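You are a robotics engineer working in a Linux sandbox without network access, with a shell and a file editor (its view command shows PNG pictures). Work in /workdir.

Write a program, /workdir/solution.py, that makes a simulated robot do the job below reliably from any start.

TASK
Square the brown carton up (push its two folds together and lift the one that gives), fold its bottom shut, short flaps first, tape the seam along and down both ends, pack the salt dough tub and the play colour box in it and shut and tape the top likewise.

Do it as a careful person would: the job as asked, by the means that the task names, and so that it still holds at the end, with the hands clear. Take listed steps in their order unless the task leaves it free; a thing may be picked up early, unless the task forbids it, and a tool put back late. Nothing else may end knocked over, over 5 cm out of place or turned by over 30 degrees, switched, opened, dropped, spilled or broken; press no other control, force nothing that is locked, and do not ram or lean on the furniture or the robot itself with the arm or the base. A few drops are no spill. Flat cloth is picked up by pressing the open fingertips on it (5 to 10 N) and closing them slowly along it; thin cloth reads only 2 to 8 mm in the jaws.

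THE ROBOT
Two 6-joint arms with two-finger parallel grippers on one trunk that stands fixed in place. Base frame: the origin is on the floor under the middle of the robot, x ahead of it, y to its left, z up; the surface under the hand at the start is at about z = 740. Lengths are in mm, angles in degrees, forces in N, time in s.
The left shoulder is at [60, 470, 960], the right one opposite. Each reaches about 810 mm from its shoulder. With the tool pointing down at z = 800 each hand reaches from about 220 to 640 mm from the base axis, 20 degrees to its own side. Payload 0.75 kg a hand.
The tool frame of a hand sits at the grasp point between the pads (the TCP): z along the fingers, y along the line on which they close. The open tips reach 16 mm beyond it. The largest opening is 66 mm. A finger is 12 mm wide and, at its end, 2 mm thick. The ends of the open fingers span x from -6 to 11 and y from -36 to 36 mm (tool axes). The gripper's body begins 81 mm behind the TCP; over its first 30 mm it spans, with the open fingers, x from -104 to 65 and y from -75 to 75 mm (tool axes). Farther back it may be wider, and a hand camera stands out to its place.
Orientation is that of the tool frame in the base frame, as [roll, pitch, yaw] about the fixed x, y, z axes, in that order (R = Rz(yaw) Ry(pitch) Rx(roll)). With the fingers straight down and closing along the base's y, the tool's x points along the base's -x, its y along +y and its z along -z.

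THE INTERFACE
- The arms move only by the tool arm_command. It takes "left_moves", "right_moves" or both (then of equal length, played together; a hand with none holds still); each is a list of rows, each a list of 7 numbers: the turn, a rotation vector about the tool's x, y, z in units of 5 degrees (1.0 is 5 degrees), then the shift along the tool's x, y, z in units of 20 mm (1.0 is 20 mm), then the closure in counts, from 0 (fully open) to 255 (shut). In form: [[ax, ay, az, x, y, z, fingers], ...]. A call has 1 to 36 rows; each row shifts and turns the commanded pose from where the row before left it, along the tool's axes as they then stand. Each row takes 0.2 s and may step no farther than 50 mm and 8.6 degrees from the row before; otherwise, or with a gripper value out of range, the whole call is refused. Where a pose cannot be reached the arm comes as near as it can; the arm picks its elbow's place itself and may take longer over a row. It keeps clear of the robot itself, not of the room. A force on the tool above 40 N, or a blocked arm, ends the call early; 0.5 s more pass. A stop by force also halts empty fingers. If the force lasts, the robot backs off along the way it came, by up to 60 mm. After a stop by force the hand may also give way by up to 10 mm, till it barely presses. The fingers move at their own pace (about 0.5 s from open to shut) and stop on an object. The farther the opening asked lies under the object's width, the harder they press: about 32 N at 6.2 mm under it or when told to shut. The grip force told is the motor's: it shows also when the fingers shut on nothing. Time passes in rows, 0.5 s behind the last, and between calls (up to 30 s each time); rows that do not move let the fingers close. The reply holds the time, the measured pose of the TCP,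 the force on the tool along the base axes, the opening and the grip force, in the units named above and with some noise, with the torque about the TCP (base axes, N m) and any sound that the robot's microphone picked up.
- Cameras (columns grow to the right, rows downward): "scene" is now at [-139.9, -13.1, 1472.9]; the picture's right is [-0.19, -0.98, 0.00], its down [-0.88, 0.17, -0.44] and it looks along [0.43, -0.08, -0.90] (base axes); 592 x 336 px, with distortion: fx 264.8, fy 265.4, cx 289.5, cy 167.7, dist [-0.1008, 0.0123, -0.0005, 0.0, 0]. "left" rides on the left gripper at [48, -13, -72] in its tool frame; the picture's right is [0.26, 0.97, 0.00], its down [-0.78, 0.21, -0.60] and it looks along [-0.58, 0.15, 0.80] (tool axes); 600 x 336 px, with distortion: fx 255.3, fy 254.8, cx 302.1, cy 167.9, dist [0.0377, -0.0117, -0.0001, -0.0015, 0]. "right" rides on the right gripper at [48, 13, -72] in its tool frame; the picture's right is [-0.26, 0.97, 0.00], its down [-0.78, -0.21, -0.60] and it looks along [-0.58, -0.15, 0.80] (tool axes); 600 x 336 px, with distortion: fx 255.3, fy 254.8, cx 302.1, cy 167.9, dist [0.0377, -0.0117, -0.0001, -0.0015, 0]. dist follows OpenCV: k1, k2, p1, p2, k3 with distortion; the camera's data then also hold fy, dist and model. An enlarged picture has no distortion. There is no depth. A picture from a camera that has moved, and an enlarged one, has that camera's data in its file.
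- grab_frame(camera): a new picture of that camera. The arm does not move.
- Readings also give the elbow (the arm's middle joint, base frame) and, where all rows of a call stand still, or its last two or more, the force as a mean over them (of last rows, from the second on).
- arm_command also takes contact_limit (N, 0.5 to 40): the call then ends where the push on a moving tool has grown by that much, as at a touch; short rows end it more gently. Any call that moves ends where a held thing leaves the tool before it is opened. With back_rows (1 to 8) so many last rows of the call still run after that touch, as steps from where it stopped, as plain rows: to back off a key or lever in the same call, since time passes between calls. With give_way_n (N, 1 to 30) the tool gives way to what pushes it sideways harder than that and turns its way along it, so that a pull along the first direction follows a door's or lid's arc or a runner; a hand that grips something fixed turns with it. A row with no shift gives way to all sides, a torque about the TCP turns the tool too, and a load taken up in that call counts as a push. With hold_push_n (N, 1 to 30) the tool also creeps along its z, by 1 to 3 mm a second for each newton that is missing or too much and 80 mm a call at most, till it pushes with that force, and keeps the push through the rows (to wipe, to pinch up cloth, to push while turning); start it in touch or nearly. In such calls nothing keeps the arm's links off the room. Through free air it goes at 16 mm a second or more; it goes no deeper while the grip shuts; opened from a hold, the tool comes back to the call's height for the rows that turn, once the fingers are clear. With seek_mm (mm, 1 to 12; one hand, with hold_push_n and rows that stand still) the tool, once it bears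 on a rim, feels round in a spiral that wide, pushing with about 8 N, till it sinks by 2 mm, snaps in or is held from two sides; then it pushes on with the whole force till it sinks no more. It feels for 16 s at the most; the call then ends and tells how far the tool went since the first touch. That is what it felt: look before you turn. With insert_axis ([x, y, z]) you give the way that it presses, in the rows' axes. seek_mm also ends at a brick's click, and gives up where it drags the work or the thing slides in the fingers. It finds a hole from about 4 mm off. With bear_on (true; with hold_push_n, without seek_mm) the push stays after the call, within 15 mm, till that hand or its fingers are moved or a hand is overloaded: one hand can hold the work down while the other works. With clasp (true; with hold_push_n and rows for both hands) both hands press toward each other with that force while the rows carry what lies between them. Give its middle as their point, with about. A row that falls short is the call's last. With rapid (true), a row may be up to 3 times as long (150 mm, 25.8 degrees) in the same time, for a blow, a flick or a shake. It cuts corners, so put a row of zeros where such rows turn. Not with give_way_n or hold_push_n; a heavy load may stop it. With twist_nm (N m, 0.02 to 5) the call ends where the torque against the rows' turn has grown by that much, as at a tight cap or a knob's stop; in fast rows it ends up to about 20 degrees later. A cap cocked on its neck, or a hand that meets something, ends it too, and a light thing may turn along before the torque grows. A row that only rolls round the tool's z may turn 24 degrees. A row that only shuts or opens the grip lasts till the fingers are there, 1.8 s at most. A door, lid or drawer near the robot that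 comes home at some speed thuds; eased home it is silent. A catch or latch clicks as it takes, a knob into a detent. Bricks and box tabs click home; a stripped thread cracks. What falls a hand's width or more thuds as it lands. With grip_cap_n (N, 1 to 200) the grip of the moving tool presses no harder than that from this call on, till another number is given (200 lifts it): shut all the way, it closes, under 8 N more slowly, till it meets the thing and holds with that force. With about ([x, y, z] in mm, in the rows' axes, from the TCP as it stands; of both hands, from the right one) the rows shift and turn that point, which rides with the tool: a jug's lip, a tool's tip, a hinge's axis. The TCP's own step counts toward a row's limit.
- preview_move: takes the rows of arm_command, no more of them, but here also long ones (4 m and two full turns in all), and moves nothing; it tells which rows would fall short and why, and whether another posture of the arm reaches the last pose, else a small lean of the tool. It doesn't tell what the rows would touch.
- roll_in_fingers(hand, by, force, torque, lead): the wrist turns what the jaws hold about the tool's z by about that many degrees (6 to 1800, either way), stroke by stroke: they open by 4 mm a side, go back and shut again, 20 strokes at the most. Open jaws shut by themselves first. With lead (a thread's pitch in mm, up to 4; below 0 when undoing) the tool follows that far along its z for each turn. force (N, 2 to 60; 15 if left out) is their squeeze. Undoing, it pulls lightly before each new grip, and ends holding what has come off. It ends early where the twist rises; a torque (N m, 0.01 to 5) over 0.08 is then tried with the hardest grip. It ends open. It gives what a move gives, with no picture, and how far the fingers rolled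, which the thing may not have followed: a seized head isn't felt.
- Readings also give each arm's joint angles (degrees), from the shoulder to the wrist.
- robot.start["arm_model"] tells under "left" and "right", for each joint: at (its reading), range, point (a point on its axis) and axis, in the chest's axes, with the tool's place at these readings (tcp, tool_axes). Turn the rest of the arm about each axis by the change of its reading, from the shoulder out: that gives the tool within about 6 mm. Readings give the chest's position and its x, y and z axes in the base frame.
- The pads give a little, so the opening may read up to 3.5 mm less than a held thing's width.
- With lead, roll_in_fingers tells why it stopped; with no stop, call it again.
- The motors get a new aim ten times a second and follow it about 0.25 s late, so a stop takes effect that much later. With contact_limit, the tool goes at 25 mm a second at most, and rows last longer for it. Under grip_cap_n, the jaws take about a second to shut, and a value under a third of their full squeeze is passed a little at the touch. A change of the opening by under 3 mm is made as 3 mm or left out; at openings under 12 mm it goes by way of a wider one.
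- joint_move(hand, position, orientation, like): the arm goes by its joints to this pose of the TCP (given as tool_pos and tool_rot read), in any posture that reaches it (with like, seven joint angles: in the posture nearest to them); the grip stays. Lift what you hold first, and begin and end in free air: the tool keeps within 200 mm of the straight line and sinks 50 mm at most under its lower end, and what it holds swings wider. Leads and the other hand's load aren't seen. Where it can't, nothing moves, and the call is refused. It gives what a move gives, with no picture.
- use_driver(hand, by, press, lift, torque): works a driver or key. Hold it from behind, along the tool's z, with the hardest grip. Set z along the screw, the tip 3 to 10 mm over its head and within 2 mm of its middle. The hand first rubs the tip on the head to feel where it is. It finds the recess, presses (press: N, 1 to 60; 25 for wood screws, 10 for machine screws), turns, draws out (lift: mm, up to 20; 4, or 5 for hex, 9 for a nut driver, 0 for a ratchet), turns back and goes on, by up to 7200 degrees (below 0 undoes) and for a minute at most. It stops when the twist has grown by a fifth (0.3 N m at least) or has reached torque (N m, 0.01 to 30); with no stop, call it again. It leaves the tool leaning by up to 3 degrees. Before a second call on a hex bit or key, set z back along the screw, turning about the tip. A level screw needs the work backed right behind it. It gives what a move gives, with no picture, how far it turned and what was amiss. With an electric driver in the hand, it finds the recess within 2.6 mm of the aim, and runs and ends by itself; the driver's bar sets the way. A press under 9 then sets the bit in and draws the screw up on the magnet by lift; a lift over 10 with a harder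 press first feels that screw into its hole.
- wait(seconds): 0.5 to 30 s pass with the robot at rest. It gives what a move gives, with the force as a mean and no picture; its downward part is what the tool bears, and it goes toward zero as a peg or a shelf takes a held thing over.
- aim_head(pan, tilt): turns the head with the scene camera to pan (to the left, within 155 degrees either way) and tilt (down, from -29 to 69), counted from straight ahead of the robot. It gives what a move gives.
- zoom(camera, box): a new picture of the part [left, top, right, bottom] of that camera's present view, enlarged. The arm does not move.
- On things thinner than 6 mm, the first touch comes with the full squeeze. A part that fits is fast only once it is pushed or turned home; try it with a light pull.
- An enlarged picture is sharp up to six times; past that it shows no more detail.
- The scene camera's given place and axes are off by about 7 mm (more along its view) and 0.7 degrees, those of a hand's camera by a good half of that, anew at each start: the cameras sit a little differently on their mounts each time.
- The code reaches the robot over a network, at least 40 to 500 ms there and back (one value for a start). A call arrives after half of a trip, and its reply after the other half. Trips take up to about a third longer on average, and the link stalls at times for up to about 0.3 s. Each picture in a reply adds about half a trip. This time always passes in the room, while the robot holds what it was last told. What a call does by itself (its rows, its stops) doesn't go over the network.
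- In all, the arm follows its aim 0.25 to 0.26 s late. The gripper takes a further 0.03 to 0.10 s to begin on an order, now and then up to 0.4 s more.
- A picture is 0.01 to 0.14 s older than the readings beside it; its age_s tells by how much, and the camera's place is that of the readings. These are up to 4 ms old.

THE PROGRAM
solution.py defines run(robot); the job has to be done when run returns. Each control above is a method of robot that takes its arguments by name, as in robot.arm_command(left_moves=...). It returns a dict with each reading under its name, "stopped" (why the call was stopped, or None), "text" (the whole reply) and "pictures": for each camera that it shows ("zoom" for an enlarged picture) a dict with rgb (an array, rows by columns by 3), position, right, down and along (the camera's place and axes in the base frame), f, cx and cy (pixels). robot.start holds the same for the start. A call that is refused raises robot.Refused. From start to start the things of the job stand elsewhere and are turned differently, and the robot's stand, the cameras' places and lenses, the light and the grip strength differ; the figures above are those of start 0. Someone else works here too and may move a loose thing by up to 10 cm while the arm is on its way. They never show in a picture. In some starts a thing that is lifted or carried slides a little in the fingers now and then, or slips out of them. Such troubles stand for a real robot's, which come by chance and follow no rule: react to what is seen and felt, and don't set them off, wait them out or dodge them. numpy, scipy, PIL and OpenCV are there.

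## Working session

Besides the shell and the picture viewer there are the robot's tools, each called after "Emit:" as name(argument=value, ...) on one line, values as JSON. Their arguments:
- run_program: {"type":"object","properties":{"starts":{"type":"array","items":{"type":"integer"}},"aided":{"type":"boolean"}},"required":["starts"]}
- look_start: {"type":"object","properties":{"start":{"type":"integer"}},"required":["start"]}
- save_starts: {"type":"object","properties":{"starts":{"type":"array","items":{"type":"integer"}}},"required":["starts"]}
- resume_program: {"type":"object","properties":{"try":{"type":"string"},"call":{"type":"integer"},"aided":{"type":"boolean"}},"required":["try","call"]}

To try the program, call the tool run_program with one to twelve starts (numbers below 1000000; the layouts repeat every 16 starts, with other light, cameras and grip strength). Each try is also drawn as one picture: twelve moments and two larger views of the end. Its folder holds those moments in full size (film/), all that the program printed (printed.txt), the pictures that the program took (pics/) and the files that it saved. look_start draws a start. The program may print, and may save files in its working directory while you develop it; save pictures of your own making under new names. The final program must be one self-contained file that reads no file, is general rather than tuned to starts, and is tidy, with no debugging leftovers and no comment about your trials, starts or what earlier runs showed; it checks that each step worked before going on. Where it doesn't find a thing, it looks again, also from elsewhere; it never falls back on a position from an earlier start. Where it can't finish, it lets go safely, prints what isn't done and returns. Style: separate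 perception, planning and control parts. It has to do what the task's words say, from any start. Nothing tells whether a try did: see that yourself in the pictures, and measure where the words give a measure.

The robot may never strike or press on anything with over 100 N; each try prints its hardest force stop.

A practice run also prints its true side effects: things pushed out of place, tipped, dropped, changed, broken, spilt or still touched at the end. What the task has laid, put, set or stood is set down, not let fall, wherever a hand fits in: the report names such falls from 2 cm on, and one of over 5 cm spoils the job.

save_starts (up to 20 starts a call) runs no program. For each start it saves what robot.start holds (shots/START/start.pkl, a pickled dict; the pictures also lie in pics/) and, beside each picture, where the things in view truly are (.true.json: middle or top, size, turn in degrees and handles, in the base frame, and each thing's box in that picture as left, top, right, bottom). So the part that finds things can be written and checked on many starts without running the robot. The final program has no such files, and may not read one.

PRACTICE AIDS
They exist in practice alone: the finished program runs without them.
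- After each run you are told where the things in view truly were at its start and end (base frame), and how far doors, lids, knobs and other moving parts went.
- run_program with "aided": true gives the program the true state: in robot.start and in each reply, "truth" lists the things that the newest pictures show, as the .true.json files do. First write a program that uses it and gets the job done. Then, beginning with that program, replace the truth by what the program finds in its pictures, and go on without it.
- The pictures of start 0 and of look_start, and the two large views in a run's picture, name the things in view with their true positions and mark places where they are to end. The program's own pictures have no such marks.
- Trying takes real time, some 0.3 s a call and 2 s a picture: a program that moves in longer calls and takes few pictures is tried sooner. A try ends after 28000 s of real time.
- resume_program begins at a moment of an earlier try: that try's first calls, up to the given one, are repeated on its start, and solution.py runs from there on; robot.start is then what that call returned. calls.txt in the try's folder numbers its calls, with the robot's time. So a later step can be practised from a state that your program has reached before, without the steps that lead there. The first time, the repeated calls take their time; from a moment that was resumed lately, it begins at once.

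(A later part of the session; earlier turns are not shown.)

Emit:
run_program(starts=[1000,1001,1002,1003,1004,1005,1006,1007,1008,1009,1010,1011])

```text
start 1000: the program ran to its end; ended at 905 s after 572 calls; force stops 0; side effects: none; picture: runs/161_start1000/film.png
truly, at the start (base frame, mm): brown carton middle [483.0, -60.0, 742.0], turned -67.0 degrees; salt dough tub middle [392.0, 213.0, 771.0], turned 165.0 degrees; brown carton inside top [444.0, -77.0, 813.0], turned -67.0 degrees; play colour box middle [493.0, 262.0, 765.0], turned 35.0 degrees; brown carton left bottom flap middle [397.0, -63.0, 748.0], turned to 0.0 degrees (shut 90.0, open 0.0); brown carton front bottom flap middle [405.0, -93.0, 742.0], turned to 0.0 degrees (shut 90.0, open 0.0); brown carton left wall middle [471.0, -33.0, 748.0], turned to 2.0 degrees (shut 90.0, open 0.0); noodle die middle [378.0, 350.0, 747.0], turned 90.0 degrees; brown carton back bottom flap middle [459.0, -222.0, 751.0], turned to 0.0 degrees (shut 90.0, open 0.0); pin cap middle [473.0, 350.0, 749.0], turned 90.0 degrees; brown carton back wall middle [536.0, -190.0, 751.0], turned to 178.0 degrees (shut 90.0, open 0.0); brown carton left top flap middle [545.0, -2.0, 748.0], turned to 0.0 degrees (shut 90.0, open 0.0); brown carton front top flap middle [560.0, -28.0, 742.0], turned to 0.0 degrees (shut 90.0, open 0.0); press piston middle [578.0, 345.0, 777.0], turned 90.0 degrees; star die middle [388.0, 440.0, 747.0], turned 90.0 degrees; lever knob middle [483.0, 440.0, 757.0], turned 90.0 degrees
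truly, at the end (base frame, mm): brown carton middle [415.0, -64.0, 790.0], turned -46.0 degrees; noodle die middle [378.0, 350.0, 747.0], turned 90.0 degrees; star die middle [388.0, 440.0, 747.0], turned 90.0 degrees; pin cap middle [473.0, 350.0, 749.0], turned 90.0 degrees; brown carton right top flap middle [409.0, -164.0, 834.0], turned to 91.0 degrees (shut 90.0, open 0.0); brown carton back top flap middle [340.0, -142.0, 838.0], turned to 90.2 degrees (shut 90.0, open 0.0); lever knob middle [483.0, 440.0, 757.0], turned 90.0 degrees; brown carton back wall middle [314.0, -167.0, 790.0], turned to 92.2 degrees (shut 90.0, open 0.0); brown carton right wall middle [435.0, -189.0, 790.0], turned to 87.8 degrees (shut 90.0, open 0.0); red tape gun middle [521.0, -430.0, 769.0], turned -5.0 degrees; press piston middle [578.0, 345.0, 777.0], turned 90.0 degrees; brown carton front top flap middle [389.0, -88.0, 838.0], turned to 90.3 degrees (shut 90.0, open 0.0); press barrel middle [588.0, 435.0, 775.0], turned 90.0 degrees; brown carton left top flap middle [320.0, -66.0, 834.0], turned to 90.0 degrees (shut 90.0, open 0.0); press stand middle [535.0, 565.0, 837.0], turned -90.0 degrees; brown carton left wall middle [294.0, -42.0, 790.0], turned to 87.8 degrees (shut 90.0, open 0.0)
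truly, parts that move: brown carton left bottom flap turns from 90 (shut) to 0 (open) degrees: 0 at the start, -0.7 to 96.1 on the way, 89.7 at the end; brown carton front bottom flap turns from 90 (shut) to 0 (open) degrees: 0 at the start, -4.6 to 90.4 on the way, 90 at the end; brown carton left wall turns from 90 (shut) to 0 (open) degrees: 2 at the start, 2 to 135 on the way, 87.8 at the end; brown carton back bottom flap turns from 90 (shut) to 0 (open) degrees: 0 at the start, -8.6 to 90.4 on the way, 90 at the end; brown carton back wall turns from 90 (shut) to 0 (open) degrees: 178 at the start, 45 to 178 on the way, 92.2 at the end; brown carton left top flap turns from 90 (shut) to 0 (open) degrees: 0 at the start, -1.2 to 96.2 on the way, 90 at the end; brown carton front top flap turns from 90 (shut) to 0 (open) degrees: 0 at the start, -1.5 to 90.4 on the way, 90.3 at the end; brown carton back top flap turns from 90 (shut) to 0 (open) degrees: 0 at the start, -2.7 to 90.4 on the way, 90.2 at the end
The carton is packed, and taped at the bottom and the top.

start 1001: the program ran to its end; ended at 1023 s after 614 calls; force stops 0; side effects: none; picture: runs/161_start1001/film.png
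truly, at the start (base frame, mm): brown carton middle [283.0, -87.0, 742.0], turned -88.0 degrees; salt dough tub middle [347.0, 111.0, 771.0], turned 157.0 degrees; brown carton inside top [241.0, -89.0, 813.0], turned -88.0 degrees; play colour box middle [456.0, 36.0, 765.0], turned -143.0 degrees; carton leaflet middle [645.0, -233.0, 873.0], turned -90.0 degrees; brown carton back top flap middle [372.0, -224.0, 751.0], turned to 0.0 degrees (shut 90.0, open 0.0); brown carton back wall middle [289.0, -227.0, 751.0], turned to 178.0 degrees (shut 90.0, open 0.0); noodle die middle [278.0, 250.0, 747.0], turned 90.0 degrees; brown carton left wall middle [282.0, -57.0, 748.0], turned to 2.0 degrees (shut 90.0, open 0.0); brown carton front top flap middle [367.0, -84.0, 742.0], turned to 0.0 degrees (shut 90.0, open 0.0); brown carton back bottom flap middle [205.0, -230.0, 751.0], turned to 0.0 degrees (shut 90.0, open 0.0); red tape gun middle [442.0, -599.0, 769.0], turned 10.0 degrees; brown carton left bottom flap middle [202.0, -60.0, 748.0], turned to 0.0 degrees (shut 90.0, open 0.0); pin cap middle [373.0, 250.0, 749.0], turned 90.0 degrees; brown carton left top flap middle [362.0, -54.0, 748.0], turned to 0.0 degrees (shut 90.0, open 0.0); press piston middle [478.0, 245.0, 777.0], turned 90.0 degrees
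truly, at the end (base frame, mm): brown carton middle [404.0, -64.0, 790.0], turned -47.0 degrees; lever knob middle [383.0, 340.0, 757.0], turned 90.0 degrees; star die middle [288.0, 340.0, 747.0], turned 90.0 degrees; pin cap middle [373.0, 250.0, 749.0], turned 90.0 degrees; press barrel middle [488.0, 335.0, 775.0], turned 90.0 degrees; noodle die middle [278.0, 250.0, 747.0], turned 90.0 degrees; press stand middle [436.0, 465.0, 837.0], turned -90.0 degrees; press piston middle [478.0, 245.0, 777.0], turned 90.0 degrees; brown carton right top flap middle [398.0, -164.0, 834.0], turned to 90.0 degrees (shut 90.0, open 0.0); brown carton back top flap middle [329.0, -142.0, 838.0], turned to 90.2 degrees (shut 90.0, open 0.0); brown carton right wall middle [423.0, -189.0, 790.0], turned to 87.7 degrees (shut 90.0, open 0.0); brown carton back wall middle [303.0, -166.0, 790.0], turned to 92.3 degrees (shut 90.0, open 0.0); red tape gun middle [445.0, -590.0, 769.0], turned 10.0 degrees; pivot pin middle [393.0, 595.0, 780.0], turned 90.0 degrees; brown carton front top flap middle [378.0, -88.0, 838.0], turned to 90.3 degrees (shut 90.0, open 0.0); pin block middle [393.0, 595.0, 762.0], turned -90.0 degrees
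truly, parts that move: brown carton back top flap turns from 90 (shut) to 0 (open) degrees: 0 at the start, -1.1 to 90.4 on the way, 90.2 at the end; brown carton back wall turns from 90 (shut) to 0 (open) degrees: 178 at the start, 45 to 178 on the way, 92.3 at the end; brown carton left wall turns from 90 (shut) to 0 (open) degrees: 2 at the start, 2 to 135 on the way, 87.7 at the end; brown carton front top flap turns from 90 (shut) to 0 (open) degrees: 0 at the start, -3 to 90.3 on the way, 90.3 at the end; brown carton back bottom flap turns from 90 (shut) to 0 (open) degrees: 0 at the start, -11 to 90.4 on the way, 90 at the end; brown carton left bottom flap turns from 90 (shut) to 0 (open) degrees: 0 at the start, -0.4 to 100.4 on the way, 89.7 at the end; brown carton left top flap turns from 90 (shut) to 0 (open) degrees: 0 at the start, -0.9 to 93.3 on the way, 90 at the end; brown carton front bottom flap turns from 90 (shut) to 0 (open) degrees: 0 at the start, -2.2 to 90.4 on the way, 90 at the end
The carton is packed, and taped at the bottom and the top.

start 1002: the program ran to its end; ended at 1152 s after 610 calls; force stops 0; side effects: none; picture: runs/161_start1002/film.png
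truly, at the start (base frame, mm): brown carton middle [365.0, -69.0, 742.0], turned -111.0 degrees; salt dough tub middle [327.0, 167.0, 771.0], turned 158.0 degrees; brown carton inside top [326.0, -54.0, 813.0], turned -111.0 degrees; play colour box middle [461.0, 174.0, 765.0], turned 99.0 degrees; brown carton back wall middle [315.0, -199.0, 751.0], turned to 178.0 degrees (shut 90.0, open 0.0); brown carton left wall middle [376.0, -41.0, 748.0], turned to 2.0 degrees (shut 90.0, open 0.0); brown carton back bottom flap middle [237.0, -169.0, 751.0], turned to 0.0 degrees (shut 90.0, open 0.0); brown carton front bottom flap middle [287.0, -39.0, 742.0], turned to 0.0 degrees (shut 90.0, open 0.0); brown carton left bottom flap middle [301.0, -12.0, 748.0], turned to 0.0 degrees (shut 90.0, open 0.0); brown carton back top flap middle [393.0, -230.0, 751.0], turned to 0.0 degrees (shut 90.0, open 0.0); brown carton front top flap middle [443.0, -99.0, 742.0], turned to 0.0 degrees (shut 90.0, open 0.0); brown carton left top flap middle [451.0, -69.0, 748.0], turned to 0.0 degrees (shut 90.0, open 0.0); red tape gun middle [417.0, -396.0, 769.0], turned 27.0 degrees; noodle die middle [278.0, 400.0, 747.0], turned 90.0 degrees; pin cap middle [373.0, 400.0, 749.0], turned 90.0 degrees; press piston middle [478.0, 395.0, 777.0], turned 90.0 degrees
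truly, at the end (base frame, mm): brown carton middle [395.0, -63.0, 790.0], turned -47.0 degrees; red tape gun middle [420.0, -391.0, 769.0], turned 27.0 degrees; noodle die middle [278.0, 400.0, 747.0], turned 90.0 degrees; pin cap middle [373.0, 400.0, 749.0], turned 90.0 degrees; press piston middle [478.0, 395.0, 777.0], turned 90.0 degrees; lever knob middle [383.0, 490.0, 757.0], turned 90.0 degrees; brown carton right top flap middle [388.0, -163.0, 834.0], turned to 90.9 degrees (shut 90.0, open 0.0); star die middle [288.0, 490.0, 747.0], turned 90.0 degrees; brown carton back top flap middle [319.0, -140.0, 838.0], turned to 90.2 degrees (shut 90.0, open 0.0); brown carton right wall middle [414.0, -188.0, 790.0], turned to 87.9 degrees (shut 90.0, open 0.0); press barrel middle [488.0, 485.0, 775.0], turned 90.0 degrees; brown carton back wall middle [293.0, -165.0, 790.0], turned to 92.1 degrees (shut 90.0, open 0.0); brown carton front top flap middle [369.0, -87.0, 838.0], turned to 90.3 degrees (shut 90.0, open 0.0); press stand middle [436.0, 615.0, 837.0], turned -90.0 degrees; brown carton left top flap middle [299.0, -65.0, 834.0], turned to 90.0 degrees (shut 90.0, open 0.0); dough press leaflet middle [697.0, 425.0, 873.0], turned -90.0 degrees
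truly, parts that move: brown carton back wall turns from 90 (shut) to 0 (open) degrees: 178 at the start, 45 to 178 on the way, 92.1 at the end; brown carton left wall turns from 90 (shut) to 0 (open) degrees: 2 at the start, 2 to 135 on the way, 87.9 at the end; brown carton back bottom flap turns from 90 (shut) to 0 (open) degrees: 0 at the start, -11.2 to 90.4 on the way, 90 at the end; brown carton front bottom flap turns from 90 (shut) to 0 (open) degrees: 0 at the start, -0.6 to 90.4 on the way, 90 at the end; brown carton left bottom flap turns from 90 (shut) to 0 (open) degrees: 0 at the start, 0 to 101.4 on the way, 89.7 at the end; brown carton back top flap turns from 90 (shut) to 0 (open) degrees: 0 at the start, -2.6 to 90.4 on the way, 90.2 at the end; brown carton front top flap turns from 90 (shut) to 0 (open) degrees: 0 at the start, -0.9 to 90.4 on the way, 90.3 at the end; brown carton left top flap turns from 90 (shut) to 0 (open) degrees: 0 at the start, -1.3 to 94.2 on the way, 90 at the end
The carton is packed, and taped at the bottom and the top.

start 1003: the program ran to its end; ended at 1161 s after 658 calls; force stops 0; side effects: none; picture: runs/161_start1003/film.png
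truly, at the start (base frame, mm): salt dough tub middle [414.0, 79.0, 771.0], turned 88.0 degrees; brown carton inside top [361.0, -195.0, 813.0], turned -90.0 degrees; play colour box middle [519.0, -40.0, 765.0], turned -175.0 degrees; pivot pin middle [443.0, 595.0, 780.0], turned 90.0 degrees; pin block middle [443.0, 595.0, 762.0], turned -90.0 degrees; catch dish middle [328.0, 590.0, 751.0], turned 90.0 degrees; press lever middle [456.0, 675.0, 756.0], turned -86.0 degrees; press stand middle [486.0, 465.0, 837.0], turned -90.0 degrees; brown carton back bottom flap middle [319.0, -335.0, 751.0], turned to 0.0 degrees (shut 90.0, open 0.0); brown carton back wall middle [403.0, -335.0, 751.0], turned to 178.0 degrees (shut 90.0, open 0.0); brown carton back top flap middle [487.0, -335.0, 751.0], turned to 0.0 degrees (shut 90.0, open 0.0); brown carton front bottom flap middle [319.0, -195.0, 742.0], turned to 0.0 degrees (shut 90.0, open 0.0); brown carton left bottom flap middle [323.0, -165.0, 748.0], turned to 0.0 degrees (shut 90.0, open 0.0); brown carton left wall middle [403.0, -165.0, 748.0], turned to 2.0 degrees (shut 90.0, open 0.0); lever knob middle [433.0, 340.0, 757.0], turned 90.0 degrees; star die middle [338.0, 340.0, 747.0], turned 90.0 degrees
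truly, at the end (base frame, mm): brown carton middle [393.0, -64.0, 790.0], turned -46.0 degrees; star die middle [338.0, 340.0, 747.0], turned 90.0 degrees; lever knob middle [433.0, 340.0, 757.0], turned 90.0 degrees; noodle die middle [328.0, 250.0, 747.0], turned 90.0 degrees; pin cap middle [423.0, 250.0, 749.0], turned 90.0 degrees; brown carton right top flap middle [388.0, -165.0, 834.0], turned to 90.0 degrees (shut 90.0, open 0.0); brown carton back top flap middle [320.0, -143.0, 838.0], turned to 90.2 degrees (shut 90.0, open 0.0); press barrel middle [538.0, 335.0, 775.0], turned 90.0 degrees; press stand middle [486.0, 465.0, 837.0], turned -90.0 degrees; brown carton right wall middle [414.0, -190.0, 790.0], turned to 87.6 degrees (shut 90.0, open 0.0); red tape gun middle [445.0, -569.0, 769.0], turned 9.0 degrees; brown carton back wall middle [294.0, -168.0, 790.0], turned to 92.4 degrees (shut 90.0, open 0.0); press piston middle [528.0, 245.0, 777.0], turned 90.0 degrees; pivot pin middle [443.0, 595.0, 780.0], turned 90.0 degrees; brown carton front top flap middle [368.0, -89.0, 838.0], turned to 90.3 degrees (shut 90.0, open 0.0); catch dish middle [328.0, 590.0, 751.0], turned 90.0 degrees
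truly, parts that move: brown carton back bottom flap turns from 90 (shut) to 0 (open) degrees: 0 at the start, -10.4 to 90.4 on the way, 90 at the end; brown carton back wall turns from 90 (shut) to 0 (open) degrees: 178 at the start, 45 to 178 on the way, 92.4 at the end; brown carton back top flap turns from 90 (shut) to 0 (open) degrees: 0 at the start, -2.9 to 90.4 on the way, 90.2 at the end; brown carton front bottom flap turns from 90 (shut) to 0 (open) degrees: 0 at the start, -1.6 to 90.4 on the way, 90 at the end; brown carton left bottom flap turns from 90 (shut) to 0 (open) degrees: 0 at the start, -1.1 to 99.6 on the way, 89.7 at the end; brown carton left wall turns from 90 (shut) to 0 (open) degrees: 2 at the start, 2 to 135 on the way, 87.6 at the end; brown carton front top flap turns from 90 (shut) to 0 (open) degrees: 0 at the start, -2.9 to 90.3 on the way, 90.3 at the end; brown carton left top flap turns from 90 (shut) to 0 (open) degrees: 0 at the start, -0.8 to 90.1 on the way, 90 at the end
The carton is packed, and taped at the bottom and the top.

start 1004: the program ran to its end; ended at 954 s after 582 calls; force stops 0; side effects: none; picture: runs/161_start1004/film.png
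truly, at the start (base frame, mm): brown carton middle [403.0, 5.0, 742.0], turned -90.0 degrees; salt dough tub middle [442.0, 196.0, 771.0], turned 13.0 degrees; brown carton inside top [361.0, 5.0, 813.0], turned -90.0 degrees; play colour box middle [466.0, 296.0, 765.0], turned -91.0 degrees; brown carton front bottom flap middle [319.0, 5.0, 742.0], turned to 0.0 degrees (shut 90.0, open 0.0); brown carton left bottom flap middle [323.0, 35.0, 748.0], turned to 0.0 degrees (shut 90.0, open 0.0); brown carton back bottom flap middle [319.0, -135.0, 751.0], turned to 0.0 degrees (shut 90.0, open 0.0); brown carton left wall middle [403.0, 35.0, 748.0], turned to 2.0 degrees (shut 90.0, open 0.0); brown carton back wall middle [403.0, -135.0, 751.0], turned to 178.0 degrees (shut 90.0, open 0.0); brown carton left top flap middle [483.0, 35.0, 748.0], turned to 0.0 degrees (shut 90.0, open 0.0); brown carton front top flap middle [487.0, 5.0, 742.0], turned to 0.0 degrees (shut 90.0, open 0.0); brown carton back top flap middle [487.0, -135.0, 751.0], turned to 0.0 degrees (shut 90.0, open 0.0); noodle die middle [328.0, 450.0, 747.0], turned 90.0 degrees; pin cap middle [423.0, 450.0, 749.0], turned 90.0 degrees; red tape gun middle [442.0, -371.0, 769.0], turned 10.0 degrees; press piston middle [528.0, 445.0, 777.0], turned 90.0 degrees
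truly, at the end (base frame, mm): brown carton middle [391.0, -67.0, 790.0], turned -46.0 degrees; noodle die middle [328.0, 450.0, 747.0], turned 90.0 degrees; red tape gun middle [448.0, -377.0, 769.0], turned 1.0 degrees; pin cap middle [423.0, 450.0, 749.0], turned 90.0 degrees; brown carton right top flap middle [386.0, -167.0, 834.0], turned to 90.5 degrees (shut 90.0, open 0.0); brown carton back top flap middle [318.0, -146.0, 838.0], turned to 90.2 degrees (shut 90.0, open 0.0); brown carton right wall middle [412.0, -192.0, 790.0], turned to 87.5 degrees (shut 90.0, open 0.0); brown carton back wall middle [292.0, -170.0, 790.0], turned to 92.5 degrees (shut 90.0, open 0.0); star die middle [338.0, 540.0, 747.0], turned 90.0 degrees; press piston middle [528.0, 445.0, 777.0], turned 90.0 degrees; lever knob middle [433.0, 540.0, 757.0], turned 90.0 degrees; brown carton front top flap middle [365.0, -91.0, 838.0], turned to 90.3 degrees (shut 90.0, open 0.0); press barrel middle [538.0, 535.0, 775.0], turned 90.0 degrees; brown carton left top flap middle [297.0, -70.0, 834.0], turned to 90.0 degrees (shut 90.0, open 0.0); brown carton left wall middle [271.0, -45.0, 790.0], turned to 87.5 degrees (shut 90.0, open 0.0); press stand middle [485.0, 665.0, 837.0], turned -90.0 degrees
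truly, parts that move: brown carton front bottom flap turns from 90 (shut) to 0 (open) degrees: 0 at the start, -1.4 to 90.3 on the way, 90 at the end; brown carton left bottom flap turns from 90 (shut) to 0 (open) degrees: 0 at the start, -0.7 to 97.2 on the way, 89.7 at the end; brown carton back bottom flap turns from 90 (shut) to 0 (open) degrees: 0 at the start, -10.6 to 90.4 on the way, 90 at the end; brown carton left wall turns from 90 (shut) to 0 (open) degrees: 2 at the start, 2 to 135 on the way, 87.5 at the end; brown carton back wall turns from 90 (shut) to 0 (open) degrees: 178 at the start, 45 to 178 on the way, 92.5 at the end; brown carton left top flap turns from 90 (shut) to 0 (open) degrees: 0 at the start, -1 to 91.3 on the way, 90 at the end; brown carton front top flap turns from 90 (shut) to 0 (open) degrees: 0 at the start, -1.6 to 90.4 on the way, 90.3 at the end; brown carton back top flap turns from 90 (shut) to 0 (open) degrees: 0 at the start, -2.1 to 90.4 on the way, 90.2 at the end
The carton is packed, and taped at the bottom and the top.

start 1005: the program ran to its end; ended at 1253 s after 626 calls; force stops 0; side effects: none; picture: runs/161_start1005/film.png
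truly, at the start (base frame, mm): brown carton middle [472.0, -160.0, 742.0], turned -115.0 degrees; salt dough tub middle [321.0, 33.0, 771.0], turned 117.0 degrees; brown carton inside top [434.0, -142.0, 813.0], turned -115.0 degrees; play colour box middle [523.0, 30.0, 765.0], turned 80.0 degrees; brown carton back bottom flap middle [337.0, -252.0, 751.0], turned to 0.0 degrees (shut 90.0, open 0.0); brown carton back wall middle [413.0, -287.0, 751.0], turned to 178.0 degrees (shut 90.0, open 0.0); noodle die middle [328.0, 300.0, 747.0], turned 90.0 degrees; brown carton left bottom flap middle [412.0, -99.0, 748.0], turned to 0.0 degrees (shut 90.0, open 0.0); pin cap middle [423.0, 300.0, 749.0], turned 90.0 degrees; brown carton back top flap middle [489.0, -322.0, 751.0], turned to 0.0 degrees (shut 90.0, open 0.0); brown carton front bottom flap middle [396.0, -125.0, 742.0], turned to 0.0 degrees (shut 90.0, open 0.0); press piston middle [528.0, 295.0, 777.0], turned 90.0 degrees; brown carton left wall middle [485.0, -133.0, 748.0], turned to 2.0 degrees (shut 90.0, open 0.0); brown carton front top flap middle [548.0, -195.0, 742.0], turned to 0.0 degrees (shut 90.0, open 0.0); brown carton left top flap middle [557.0, -166.0, 748.0], turned to 0.0 degrees (shut 90.0, open 0.0); star die middle [338.0, 390.0, 747.0], turned 90.0 degrees
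truly, at the end (base frame, mm): brown carton middle [393.0, -64.0, 790.0], turned -47.0 degrees; noodle die middle [328.0, 300.0, 747.0], turned 90.0 degrees; star die middle [338.0, 390.0, 747.0], turned 90.0 degrees; lever knob middle [433.0, 390.0, 757.0], turned 90.0 degrees; pin cap middle [423.0, 300.0, 749.0], turned 90.0 degrees; red tape gun middle [449.0, -500.0, 769.0], turned 2.0 degrees; brown carton right top flap middle [387.0, -164.0, 834.0], turned to 90.6 degrees (shut 90.0, open 0.0); brown carton back top flap middle [317.0, -141.0, 838.0], turned to 90.2 degrees (shut 90.0, open 0.0); press piston middle [528.0, 295.0, 777.0], turned 90.0 degrees; press barrel middle [538.0, 385.0, 775.0], turned 90.0 degrees; brown carton right wall middle [412.0, -189.0, 790.0], turned to 88.1 degrees (shut 90.0, open 0.0); brown carton back wall middle [291.0, -166.0, 790.0], turned to 91.9 degrees (shut 90.0, open 0.0); press stand middle [486.0, 515.0, 837.0], turned -90.0 degrees; brown carton front top flap middle [367.0, -88.0, 838.0], turned to 90.3 degrees (shut 90.0, open 0.0); brown carton left top flap middle [297.0, -66.0, 834.0], turned to 90.0 degrees (shut 90.0, open 0.0); pivot pin middle [443.0, 645.0, 780.0], turned 90.0 degrees
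truly, parts that move: brown carton back bottom flap turns from 90 (shut) to 0 (open) degrees: 0 at the start, -9.9 to 90.4 on the way, 90 at the end; brown carton back wall turns from 90 (shut) to 0 (open) degrees: 178 at the start, 45 to 178 on the way, 91.9 at the end; brown carton left bottom flap turns from 90 (shut) to 0 (open) degrees: 0 at the start, -0.8 to 100 on the way, 89.7 at the end; brown carton back top flap turns from 90 (shut) to 0 (open) degrees: 0 at the start, -1.8 to 90.4 on the way, 90.2 at the end; brown carton front bottom flap turns from 90 (shut) to 0 (open) degrees: 0 at the start, 0 to 90.4 on the way, 90 at the end; brown carton left wall turns from 90 (shut) to 0 (open) degrees: 2 at the start, 2 to 135 on the way, 88.1 at the end; brown carton front top flap turns from 90 (shut) to 0 (open) degrees: 0 at the start, -2.5 to 90.4 on the way, 90.3 at the end; brown carton left top flap turns from 90 (shut) to 0 (open) degrees: 0 at the start, -0.7 to 94.5 on the way, 90 at the end
The carton is packed, and taped at the bottom and the top.

start 1006: the program ran to its end; ended at 1038 s after 625 calls; force stops 0; side effects: none; picture: runs/161_start1006/film.png
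truly, at the start (base frame, mm): salt dough tub middle [338.0, 45.0, 771.0], turned -177.0 degrees; brown carton inside top [455.0, -120.0, 813.0], turned -139.0 degrees; play colour box middle [340.0, 219.0, 765.0], turned -21.0 degrees; brown carton back wall middle [376.0, -244.0, 751.0], turned to 178.0 degrees (shut 90.0, open 0.0); brown carton back bottom flap middle [321.0, -180.0, 751.0], turned to 0.0 degrees (shut 90.0, open 0.0); brown carton back top flap middle [431.0, -307.0, 751.0], turned to 0.0 degrees (shut 90.0, open 0.0); brown carton front bottom flap middle [427.0, -89.0, 742.0], turned to 0.0 degrees (shut 90.0, open 0.0); brown carton left wall middle [505.0, -133.0, 748.0], turned to 2.0 degrees (shut 90.0, open 0.0); brown carton left bottom flap middle [453.0, -72.0, 748.0], turned to 0.0 degrees (shut 90.0, open 0.0); brown carton front top flap middle [537.0, -216.0, 742.0], turned to 0.0 degrees (shut 90.0, open 0.0); brown carton left top flap middle [557.0, -193.0, 748.0], turned to 0.0 degrees (shut 90.0, open 0.0); red tape gun middle [469.0, -436.0, 769.0], turned -1.0 degrees; noodle die middle [328.0, 350.0, 747.0], turned 90.0 degrees; pin cap middle [423.0, 350.0, 749.0], turned 90.0 degrees
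truly, at the end (base frame, mm): brown carton middle [389.0, -66.0, 790.0], turned -46.0 degrees; noodle die middle [328.0, 350.0, 747.0], turned 90.0 degrees; pin cap middle [423.0, 350.0, 749.0], turned 90.0 degrees; star die middle [338.0, 440.0, 747.0], turned 90.0 degrees; lever knob middle [433.0, 440.0, 757.0], turned 90.0 degrees; red tape gun middle [474.0, -440.0, 769.0], turned -4.0 degrees; brown carton right top flap middle [383.0, -167.0, 834.0], turned to 90.0 degrees (shut 90.0, open 0.0); press piston middle [528.0, 345.0, 777.0], turned 90.0 degrees; brown carton back top flap middle [315.0, -145.0, 838.0], turned to 90.2 degrees (shut 90.0, open 0.0); brown carton right wall middle [409.0, -191.0, 790.0], turned to 87.6 degrees (shut 90.0, open 0.0); brown carton back wall middle [289.0, -169.0, 790.0], turned to 92.4 degrees (shut 90.0, open 0.0); press barrel middle [538.0, 435.0, 775.0], turned 90.0 degrees; brown carton front top flap middle [363.0, -91.0, 838.0], turned to 90.3 degrees (shut 90.0, open 0.0); press stand middle [485.0, 565.0, 837.0], turned -90.0 degrees; brown carton left top flap middle [294.0, -69.0, 834.0], turned to 90.0 degrees (shut 90.0, open 0.0); brown carton left wall middle [268.0, -44.0, 790.0], turned to 87.6 degrees (shut 90.0, open 0.0)
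truly, parts that move: brown carton back wall turns from 90 (shut) to 0 (open) degrees: 178 at the start, 45 to 178 on the way, 92.4 at the end; brown carton back bottom flap turns from 90 (shut) to 0 (open) degrees: 0 at the start, -10.5 to 90.4 on the way, 90 at the end; brown carton back top flap turns from 90 (shut) to 0 (open) degrees: 0 at the start, -1.3 to 90.3 on the way, 90.2 at the end; brown carton front bottom flap turns from 90 (shut) to 0 (open) degrees: 0 at the start, -1.5 to 90.4 on the way, 90 at the end; brown carton left wall turns from 90 (shut) to 0 (open) degrees: 2 at the start, 2 to 135 on the way, 87.6 at the end; brown carton left bottom flap turns from 90 (shut) to 0 (open) degrees: 0 at the start, -0.9 to 101.9 on the way, 89.7 at the end; brown carton front top flap turns from 90 (shut) to 0 (open) degrees: 0 at the start, -2.7 to 90.4 on the way, 90.3 at the end; brown carton left top flap turns from 90 (shut) to 0 (open) degrees: 0 at the start, -1.3 to 90 on the way, 90 at the end
The carton is packed, and taped at the bottom and the top.

start 1007: the program ran to its end; ended at 1348 s after 760 calls; force stops 0; side effects: none; picture: runs/161_start1007/film.png
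truly, at the start (base frame, mm): salt dough tub middle [492.0, 74.0, 771.0], turned 126.0 degrees; brown carton inside top [471.0, -101.0, 813.0], turned -101.0 degrees; play colour box middle [373.0, 150.0, 765.0], turned -126.0 degrees; pivot pin middle [493.0, 695.0, 780.0], turned 90.0 degrees; pin block middle [493.0, 695.0, 762.0], turned -90.0 degrees; press lever middle [506.0, 775.0, 756.0], turned -86.0 degrees; catch dish middle [378.0, 690.0, 751.0], turned 90.0 degrees; press stand middle [536.0, 565.0, 837.0], turned -90.0 degrees; brown carton back bottom flap middle [404.0, -230.0, 751.0], turned to 0.0 degrees (shut 90.0, open 0.0); brown carton front bottom flap middle [430.0, -93.0, 742.0], turned to 0.0 degrees (shut 90.0, open 0.0); brown carton left bottom flap middle [439.0, -64.0, 748.0], turned to 0.0 degrees (shut 90.0, open 0.0); brown carton back wall middle [486.0, -246.0, 751.0], turned to 178.0 degrees (shut 90.0, open 0.0); brown carton left wall middle [518.0, -79.0, 748.0], turned to 2.0 degrees (shut 90.0, open 0.0); lever knob middle [483.0, 440.0, 757.0], turned 90.0 degrees; star die middle [388.0, 440.0, 747.0], turned 90.0 degrees; press barrel middle [588.0, 435.0, 775.0], turned 90.0 degrees
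truly, at the end (base frame, mm): brown carton middle [303.0, -152.0, 859.0], turned -56.0 degrees; salt dough tub middle [356.0, 273.0, 771.0], turned 87.0 degrees; brown carton inside top [362.0, -111.0, 901.0], turned -56.0 degrees; play colour box middle [468.0, 248.0, 765.0], turned -45.0 degrees; noodle die middle [378.0, 350.0, 747.0], turned 90.0 degrees; brown carton right bottom flap middle [401.0, -167.0, 903.0], turned to 90.1 degrees (shut 90.0, open 0.0); brown carton right wall middle [421.0, -197.0, 859.0], turned to 88.3 degrees (shut 90.0, open 0.0); star die middle [388.0, 440.0, 747.0], turned 90.0 degrees; brown carton front bottom flap middle [332.0, -132.0, 907.0], turned to 90.2 degrees (shut 90.0, open 0.0); red tape gun middle [473.0, -426.0, 769.0], turned 19.0 degrees; pin cap middle [473.0, 350.0, 749.0], turned 90.0 degrees; lever knob middle [483.0, 440.0, 757.0], turned 90.0 degrees; brown carton right top flap middle [420.0, -197.0, 779.0], turned to 0.6 degrees (shut 90.0, open 0.0); brown carton back bottom flap middle [394.0, -94.0, 907.0], turned to 90.3 degrees (shut 90.0, open 0.0); press piston middle [578.0, 345.0, 777.0], turned 90.0 degrees; brown carton front top flap middle [303.0, -151.0, 775.0], turned to 1.0 degrees (shut 90.0, open 0.0)
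truly, parts that move: brown carton back bottom flap turns from 90 (shut) to 0 (open) degrees: 0 at the start, -10.6 to 90.4 on the way, 90.3 at the end; brown carton front bottom flap turns from 90 (shut) to 0 (open) degrees: 0 at the start, -1 to 90.4 on the way, 90.2 at the end; brown carton left bottom flap turns from 90 (shut) to 0 (open) degrees: 0 at the start, -1.2 to 102.2 on the way, 90 at the end; brown carton back wall turns from 90 (shut) to 0 (open) degrees: 178 at the start, 45 to 178 on the way, 91.7 at the end; brown carton left wall turns from 90 (shut) to 0 (open) degrees: 2 at the start, 2 to 135 on the way, 88.3 at the end; brown carton back top flap turns from 90 (shut) to 0 (open) degrees: 0 at the start, -1.1 to 3.2 on the way, 0.6 at the end; brown carton left top flap turns from 90 (shut) to 0 (open) degrees: 0 at the start, 0 to 0 on the way, 0 at the end; brown carton front top flap turns from 90 (shut) to 0 (open) degrees: 0 at the start, -1.4 to 2.8 on the way, 1 at the end
Stopped: the tape does not hold. Not done: tape its bottom; turn it over; pack the tub; pack the box; bring it back; fold its top shut; tape its top.

start 1008: the program ran to its end; ended at 970 s after 621 calls; force stops 0; side effects: none; picture: runs/161_start1008/film.png
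truly, at the start (base frame, mm): brown carton middle [472.0, -96.0, 742.0], turned -92.0 degrees; salt dough tub middle [300.0, 72.0, 771.0], turned 142.0 degrees; brown carton inside top [430.0, -95.0, 813.0], turned -92.0 degrees; play colour box middle [466.0, 128.0, 765.0], turned -179.0 degrees; brown carton back bottom flap middle [384.0, -233.0, 751.0], turned to 0.0 degrees (shut 90.0, open 0.0); brown carton back wall middle [468.0, -236.0, 751.0], turned to 178.0 degrees (shut 90.0, open 0.0); brown carton left bottom flap middle [393.0, -63.0, 748.0], turned to 0.0 degrees (shut 90.0, open 0.0); brown carton front bottom flap middle [388.0, -93.0, 742.0], turned to 0.0 degrees (shut 90.0, open 0.0); brown carton back top flap middle [551.0, -238.0, 751.0], turned to 0.0 degrees (shut 90.0, open 0.0); brown carton left wall middle [473.0, -66.0, 748.0], turned to 2.0 degrees (shut 90.0, open 0.0); red tape gun middle [436.0, -430.0, 769.0], turned 5.0 degrees; brown carton front top flap middle [555.0, -98.0, 742.0], turned to 0.0 degrees (shut 90.0, open 0.0); brown carton left top flap middle [552.0, -68.0, 748.0], turned to 0.0 degrees (shut 90.0, open 0.0); noodle die middle [328.0, 350.0, 747.0], turned 90.0 degrees; pin cap middle [423.0, 350.0, 749.0], turned 90.0 degrees; carton leaflet middle [723.0, -116.0, 873.0], turned -91.0 degrees
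truly, at the end (base frame, mm): brown carton middle [403.0, -65.0, 790.0], turned -48.0 degrees; noodle die middle [328.0, 350.0, 747.0], turned 90.0 degrees; red tape gun middle [439.0, -423.0, 769.0], turned 13.0 degrees; pin cap middle [423.0, 350.0, 749.0], turned 90.0 degrees; star die middle [338.0, 440.0, 747.0], turned 90.0 degrees; lever knob middle [433.0, 440.0, 757.0], turned 90.0 degrees; brown carton right top flap middle [394.0, -164.0, 834.0], turned to 90.0 degrees (shut 90.0, open 0.0); press piston middle [528.0, 345.0, 777.0], turned 90.0 degrees; brown carton back top flap middle [325.0, -140.0, 838.0], turned to 90.2 degrees (shut 90.0, open 0.0); brown carton right wall middle [419.0, -190.0, 790.0], turned to 88.3 degrees (shut 90.0, open 0.0); brown carton back wall middle [299.0, -164.0, 790.0], turned to 91.7 degrees (shut 90.0, open 0.0); press barrel middle [538.0, 435.0, 775.0], turned 90.0 degrees; brown carton front top flap middle [376.0, -89.0, 838.0], turned to 90.3 degrees (shut 90.0, open 0.0); press stand middle [486.0, 565.0, 837.0], turned -90.0 degrees; brown carton left top flap middle [307.0, -65.0, 834.0], turned to 90.0 degrees (shut 90.0, open 0.0); brown carton left wall middle [282.0, -39.0, 790.0], turned to 88.3 degrees (shut 90.0, open 0.0)
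truly, parts that move: brown carton back bottom flap turns from 90 (shut) to 0 (open) degrees: 0 at the start, -10.7 to 90.3 on the way, 90 at the end; brown carton back wall turns from 90 (shut) to 0 (open) degrees: 178 at the start, 45 to 178 on the way, 91.7 at the end; brown carton left bottom flap turns from 90 (shut) to 0 (open) degrees: 0 at the start, -0.8 to 98.4 on the way, 89.7 at the end; brown carton front bottom flap turns from 90 (shut) to 0 (open) degrees: 0 at the start, 0 to 90.4 on the way, 90 at the end; brown carton back top flap turns from 90 (shut) to 0 (open) degrees: 0 at the start, -2.4 to 90.4 on the way, 90.2 at the end; brown carton left wall turns from 90 (shut) to 0 (open) degrees: 2 at the start, 2 to 135 on the way, 88.3 at the end; brown carton front top flap turns from 90 (shut) to 0 (open) degrees: 0 at the start, -1.9 to 90.3 on the way, 90.3 at the end; brown carton left top flap turns from 90 (shut) to 0 (open) degrees: 0 at the start, -0.4 to 93 on the way, 90 at the end
The carton is packed, and taped at the bottom and the top.

start 1009: the program ran to its end; ended at 1014 s after 591 calls; force stops 0; side effects: none; picture: runs/161_start1009/film.png
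truly, at the start (base frame, mm): salt dough tub middle [336.0, 49.0, 771.0], turned 167.0 degrees; brown carton inside top [309.0, -121.0, 813.0], turned -100.0 degrees; play colour box middle [486.0, 142.0, 765.0], turned 160.0 degrees; pivot pin middle [393.0, 645.0, 780.0], turned 90.0 degrees; pin block middle [393.0, 645.0, 762.0], turned -90.0 degrees; press lever middle [406.0, 725.0, 756.0], turned -86.0 degrees; catch dish middle [278.0, 640.0, 751.0], turned 90.0 degrees; brown carton back wall middle [326.0, -266.0, 751.0], turned to 178.0 degrees (shut 90.0, open 0.0); press stand middle [435.0, 515.0, 837.0], turned -90.0 degrees; brown carton back top flap middle [409.0, -281.0, 751.0], turned to 0.0 degrees (shut 90.0, open 0.0); brown carton left wall middle [356.0, -99.0, 748.0], turned to 2.0 degrees (shut 90.0, open 0.0); brown carton front top flap middle [433.0, -143.0, 742.0], turned to 0.0 degrees (shut 90.0, open 0.0); brown carton left top flap middle [435.0, -113.0, 748.0], turned to 0.0 degrees (shut 90.0, open 0.0); brown carton back bottom flap middle [244.0, -251.0, 751.0], turned to 0.0 degrees (shut 90.0, open 0.0); carton leaflet middle [600.0, -149.0, 873.0], turned -92.0 degrees; brown carton front bottom flap middle [268.0, -114.0, 742.0], turned to 0.0 degrees (shut 90.0, open 0.0)
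truly, at the end (base frame, mm): brown carton middle [379.0, -66.0, 790.0], turned -47.0 degrees; lever knob middle [383.0, 390.0, 757.0], turned 90.0 degrees; red tape gun middle [421.0, -469.0, 769.0], turned 13.0 degrees; pin cap middle [373.0, 300.0, 749.0], turned 90.0 degrees; star die middle [288.0, 390.0, 747.0], turned 90.0 degrees; noodle die middle [278.0, 300.0, 747.0], turned 90.0 degrees; press piston middle [478.0, 295.0, 777.0], turned 90.0 degrees; press barrel middle [488.0, 385.0, 775.0], turned 90.0 degrees; brown carton right top flap middle [373.0, -167.0, 834.0], turned to 90.4 degrees (shut 90.0, open 0.0); brown carton right wall middle [398.0, -192.0, 790.0], turned to 87.7 degrees (shut 90.0, open 0.0); brown carton back top flap middle [304.0, -144.0, 838.0], turned to 90.2 degrees (shut 90.0, open 0.0); press stand middle [435.0, 515.0, 837.0], turned -90.0 degrees; brown carton back wall middle [278.0, -168.0, 790.0], turned to 92.3 degrees (shut 90.0, open 0.0); brown carton front top flap middle [353.0, -91.0, 838.0], turned to 90.3 degrees (shut 90.0, open 0.0); pivot pin middle [393.0, 645.0, 780.0], turned 90.0 degrees; brown carton left top flap middle [284.0, -68.0, 834.0], turned to 90.0 degrees (shut 90.0, open 0.0)
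truly, parts that move: brown carton back wall turns from 90 (shut) to 0 (open) degrees: 178 at the start, 45 to 178 on the way, 92.3 at the end; brown carton back top flap turns from 90 (shut) to 0 (open) degrees: 0 at the start, -2.9 to 90.4 on the way, 90.2 at the end; brown carton left wall turns from 90 (shut) to 0 (open) degrees: 2 at the start, 2 to 135 on the way, 87.7 at the end; brown carton front top flap turns from 90 (shut) to 0 (open) degrees: 0 at the start, -0.9 to 90.3 on the way, 90.3 at the end; brown carton left top flap turns from 90 (shut) to 0 (open) degrees: 0 at the start, -0.4 to 94.6 on the way, 90 at the end; brown carton back bottom flap turns from 90 (shut) to 0 (open) degrees: 0 at the start, -10.3 to 90.4 on the way, 90 at the end; brown carton front bottom flap turns from 90 (shut) to 0 (open) degrees: 0 at the start, -1.6 to 90.4 on the way, 90 at the end; brown carton left bottom flap turns from 90 (shut) to 0 (open) degrees: 0 at the start, -1.2 to 98 on the way, 89.7 at the end
The carton is packed, and taped at the bottom and the top.

start 1010: the program ran to its end; ended at 1078 s after 597 calls; force stops 0; side effects: none; picture: runs/161_start1010/film.png
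truly, at the start (base frame, mm): salt dough tub middle [374.0, 152.0, 771.0], turned -129.0 degrees; brown carton inside top [416.0, -64.0, 813.0], turned -106.0 degrees; play colour box middle [578.0, 174.0, 765.0], turned 20.0 degrees; brown carton back bottom flap middle [336.0, -187.0, 751.0], turned to 0.0 degrees (shut 90.0, open 0.0); brown carton back wall middle [417.0, -210.0, 751.0], turned to 178.0 degrees (shut 90.0, open 0.0); brown carton front bottom flap middle [376.0, -53.0, 742.0], turned to 0.0 degrees (shut 90.0, open 0.0); brown carton left bottom flap middle [388.0, -25.0, 748.0], turned to 0.0 degrees (shut 90.0, open 0.0); brown carton back top flap middle [497.0, -234.0, 751.0], turned to 0.0 degrees (shut 90.0, open 0.0); brown carton left wall middle [465.0, -47.0, 748.0], turned to 2.0 degrees (shut 90.0, open 0.0); brown carton front top flap middle [537.0, -99.0, 742.0], turned to 0.0 degrees (shut 90.0, open 0.0); brown carton left top flap middle [541.0, -69.0, 748.0], turned to 0.0 degrees (shut 90.0, open 0.0); red tape gun middle [526.0, -353.0, 769.0], turned 10.0 degrees; noodle die middle [378.0, 400.0, 747.0], turned 90.0 degrees; pin cap middle [473.0, 400.0, 749.0], turned 90.0 degrees; press piston middle [578.0, 395.0, 777.0], turned 90.0 degrees; carton leaflet middle [806.0, -103.0, 873.0], turned -92.0 degrees
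truly, at the end (base frame, mm): brown carton middle [422.0, -75.0, 790.0], turned -48.0 degrees; noodle die middle [378.0, 400.0, 747.0], turned 90.0 degrees; pin cap middle [473.0, 400.0, 749.0], turned 90.0 degrees; brown carton right top flap middle [415.0, -176.0, 834.0], turned to 90.1 degrees (shut 90.0, open 0.0); star die middle [388.0, 490.0, 747.0], turned 90.0 degrees; brown carton back top flap middle [346.0, -152.0, 838.0], turned to 90.2 degrees (shut 90.0, open 0.0); brown carton back wall middle [320.0, -176.0, 790.0], turned to 92.4 degrees (shut 90.0, open 0.0); brown carton right wall middle [440.0, -201.0, 790.0], turned to 87.6 degrees (shut 90.0, open 0.0); lever knob middle [483.0, 490.0, 757.0], turned 90.0 degrees; red tape gun middle [535.0, -356.0, 769.0], turned 5.0 degrees; press piston middle [578.0, 395.0, 777.0], turned 90.0 degrees; brown carton front top flap middle [396.0, -99.0, 838.0], turned to 90.3 degrees (shut 90.0, open 0.0); brown carton left top flap middle [327.0, -76.0, 834.0], turned to 90.0 degrees (shut 90.0, open 0.0); press barrel middle [588.0, 485.0, 775.0], turned 90.0 degrees; brown carton left wall middle [302.0, -51.0, 790.0], turned to 87.6 degrees (shut 90.0, open 0.0); press stand middle [536.0, 615.0, 837.0], turned -90.0 degrees
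truly, parts that move: brown carton back bottom flap turns from 90 (shut) to 0 (open) degrees: 0 at the start, -11.2 to 90.4 on the way, 90 at the end; brown carton back wall turns from 90 (shut) to 0 (open) degrees: 178 at the start, 45 to 178 on the way, 92.4 at the end; brown carton front bottom flap turns from 90 (shut) to 0 (open) degrees: 0 at the start, -1 to 90.4 on the way, 90 at the end; brown carton left bottom flap turns from 90 (shut) to 0 (open) degrees: 0 at the start, -0.6 to 94.7 on the way, 89.7 at the end; brown carton back top flap turns from 90 (shut) to 0 (open) degrees: 0 at the start, -1.7 to 90.4 on the way, 90.2 at the end; brown carton left wall turns from 90 (shut) to 0 (open) degrees: 2 at the start, 2 to 135 on the way, 87.6 at the end; brown carton front top flap turns from 90 (shut) to 0 (open) degrees: 0 at the start, -1.9 to 90.3 on the way, 90.3 at the end; brown carton left top flap turns from 90 (shut) to 0 (open) degrees: 0 at the start, -0.8 to 92 on the way, 90 at the end
The carton is packed, and taped at the bottom and the top.

start 1011: the program ran to its end; ended at 1007 s after 601 calls; force stops 0; side effects: none; picture: runs/161_start1011/film.png
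truly, at the start (base frame, mm): brown carton middle [466.0, -113.0, 742.0], turned -77.0 degrees; salt dough tub middle [433.0, 96.0, 771.0], turned 100.0 degrees; brown carton inside top [425.0, -122.0, 813.0], turned -77.0 degrees; play colour box middle [479.0, 200.0, 765.0], turned 19.0 degrees; brown carton back bottom flap middle [416.0, -268.0, 751.0], turned to 0.0 degrees (shut 90.0, open 0.0); brown carton front bottom flap middle [384.0, -132.0, 742.0], turned to 0.0 degrees (shut 90.0, open 0.0); brown carton left bottom flap middle [381.0, -102.0, 748.0], turned to 0.0 degrees (shut 90.0, open 0.0); brown carton back wall middle [498.0, -249.0, 751.0], turned to 178.0 degrees (shut 90.0, open 0.0); brown carton left wall middle [459.0, -83.0, 748.0], turned to 2.0 degrees (shut 90.0, open 0.0); brown carton back top flap middle [579.0, -230.0, 751.0], turned to 0.0 degrees (shut 90.0, open 0.0); noodle die middle [328.0, 350.0, 747.0], turned 90.0 degrees; brown carton front top flap middle [547.0, -94.0, 742.0], turned to 0.0 degrees (shut 90.0, open 0.0); brown carton left top flap middle [537.0, -65.0, 748.0], turned to 0.0 degrees (shut 90.0, open 0.0); red tape gun middle [458.0, -443.0, 769.0], turned -3.0 degrees; pin cap middle [423.0, 350.0, 749.0], turned 90.0 degrees; press piston middle [528.0, 345.0, 777.0], turned 90.0 degrees
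truly, at the end (base frame, mm): brown carton middle [394.0, -63.0, 790.0], turned -46.0 degrees; noodle die middle [328.0, 350.0, 747.0], turned 90.0 degrees; pin cap middle [423.0, 350.0, 749.0], turned 90.0 degrees; star die middle [338.0, 440.0, 747.0], turned 90.0 degrees; red tape gun middle [460.0, -443.0, 769.0], turned -8.0 degrees; lever knob middle [433.0, 440.0, 757.0], turned 90.0 degrees; brown carton right top flap middle [389.0, -163.0, 834.0], turned to 90.9 degrees (shut 90.0, open 0.0); brown carton back top flap middle [320.0, -142.0, 838.0], turned to 90.2 degrees (shut 90.0, open 0.0); press piston middle [528.0, 345.0, 777.0], turned 90.0 degrees; brown carton right wall middle [415.0, -188.0, 790.0], turned to 87.6 degrees (shut 90.0, open 0.0); brown carton back wall middle [294.0, -167.0, 790.0], turned to 92.4 degrees (shut 90.0, open 0.0); press barrel middle [538.0, 435.0, 775.0], turned 90.0 degrees; brown carton front top flap middle [368.0, -88.0, 838.0], turned to 90.3 degrees (shut 90.0, open 0.0); press stand middle [485.0, 565.0, 837.0], turned -90.0 degrees; brown carton left top flap middle [299.0, -66.0, 834.0], turned to 90.0 degrees (shut 90.0, open 0.0); brown carton left wall middle [273.0, -42.0, 790.0], turned to 87.6 degrees (shut 90.0, open 0.0)
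truly, parts that move: brown carton back bottom flap turns from 90 (shut) to 0 (open) degrees: 0 at the start, -11.2 to 90.4 on the way, 90 at the end; brown carton front bottom flap turns from 90 (shut) to 0 (open) degrees: 0 at the start, -2.3 to 90.5 on the way, 90 at the end; brown carton left bottom flap turns from 90 (shut) to 0 (open) degrees: 0 at the start, -0.5 to 104.8 on the way, 89.7 at the end; brown carton back wall turns from 90 (shut) to 0 (open) degrees: 178 at the start, 45 to 178 on the way, 92.4 at the end; brown carton left wall turns from 90 (shut) to 0 (open) degrees: 2 at the start, 2 to 135 on the way, 87.6 at the end; brown carton back top flap turns from 90 (shut) to 0 (open) degrees: 0 at the start, -1.9 to 90.4 on the way, 90.2 at the end; brown carton front top flap turns from 90 (shut) to 0 (open) degrees: 0 at the start, -2.2 to 90.4 on the way, 90.3 at the end; brown carton left top flap turns from 90 (shut) to 0 (open) degrees: 0 at the start, -1.3 to 97.1 on the way, 90 at the end
The carton is packed, and taped at the bottom and the top.
```

```bash
cd /workdir; ls runs/161_start1007/pics | grep png | sed -n 20,200p | tr '\n' ' '; cat dev/verify.py | head -40
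```

```text
040_right.png 043_right.png 045_right.png 048_right.png 050_scene.png 051_zoom.png 052_zoom.png 053_zoom.png 054_zoom.png 055_zoom.png 056_zoom.png 057_zoom.png 058_zoom.png 059_scene.png 060_zoom.png 061_zoom.png 062_zoom.png 065_zoom.png 066_zoom.png 069_left.png 088_zoom.png 089_zoom.png 091_zoom.png 094_left.png 111_zoom.png 112_zoom.png 131_zoom.png 132_zoom.png 133_zoom.png 177_zoom.png 192_zoom.png 219_zoom.png 271_zoom.png 272_zoom.png 273_zoom.png 275_right.png 290_zoom.png 300_zoom.png 301_zoom.png 319_zoom.png 320_zoom.png 337_zoom.png 338_zoom.png 358_zoom.png 359_zoom.png 361_zoom.png 362_zoom.png 370_zoom.png 371_zoom.png 372_zoom.png 374_right.png 385_zoom.png 440_zoom.png 452_zoom.png 460_zoom.png 461_zoom.png 462_zoom.png 464_right.png 473_zoom.png 529_zoom.png 541_zoom.png 551_zoom.png 552_zoom.png 553_zoom.png 555_right.png 567_zoom.png 622_zoom.png 635_zoom.png 644_zoom.png 645_zoom.png 646_zoom.png 648_right.png 659_zoom.png 716_zoom.png 728_zoom.png 738_zoom.png 739_zoom.png 740_zoom.png 742_right.png 754_zoom.png 808_zoom.png """verify.py prefixes: one row per unaided run: bottom seam, its two ends, contents, top seam, its two ends"""
import sys,glob,os,cv2,numpy as np
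rows=[]
for d in sorted(d for p in sys.argv[1:] for d in glob.glob(f'/workdir/runs/{p}*')):
    P={int(os.path.basename(f).split('_')[0]):f for f in glob.glob(d+'/pics/*.png')}; N=sorted(P)
    nxt=dict(zip(N,N[1:]+[0])); pairs=[n for n in N if n>100 and P[n].endswith('left.png') and nxt[n]-n<3 and P.get(nxt[n],'').endswith('right.png')]
    lefts=[n for n in N if pairs and n>pairs[0] and P[n].endswith('left.png') and n not in pairs]
    if not pairs or not lefts: print(d,'incomplete'); continue
    bottom=max(n for n in pairs if n<lefts[0]); top=pairs[-1]
    def both(n):
        h=cv2.cvtColor(cv2.imread(P[n]),cv2.COLOR_BGR2HSV)[60:280,150:450].astype(int)
        return min(((abs(h[...,0]-26)<7)&(h[...,1]>140)&(h[...,2]>70)).sum(),((abs(h[...,0]-138)<16)&(h[...,1]>70)).sum())
    inside=max((n for n in N if any(m<n<min(top,m+40) for m in lefts) and 'zoom' in P[n]),key=both)
    prev=lambda n:max(m for m in N if m<n)
    ims=[cv2.resize(cv2.imread(P[n]),(216,122),interpolation=cv2.INTER_AREA) for n in (prev(bottom),bottom,nxt[bottom],inside,prev(top),top,nxt[top])]
    cv2.putText(ims[0],d.split('start')[-1],(2,14),0,.5,(0,255,255),1,cv2.LINE_AA); rows.append(np.hstack(ims))
    print(os.path.basename(d),pairs,'single left pictures',lefts)
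cv2.imwrite('/workdir/view/m.png',np.vstack(rows))
```

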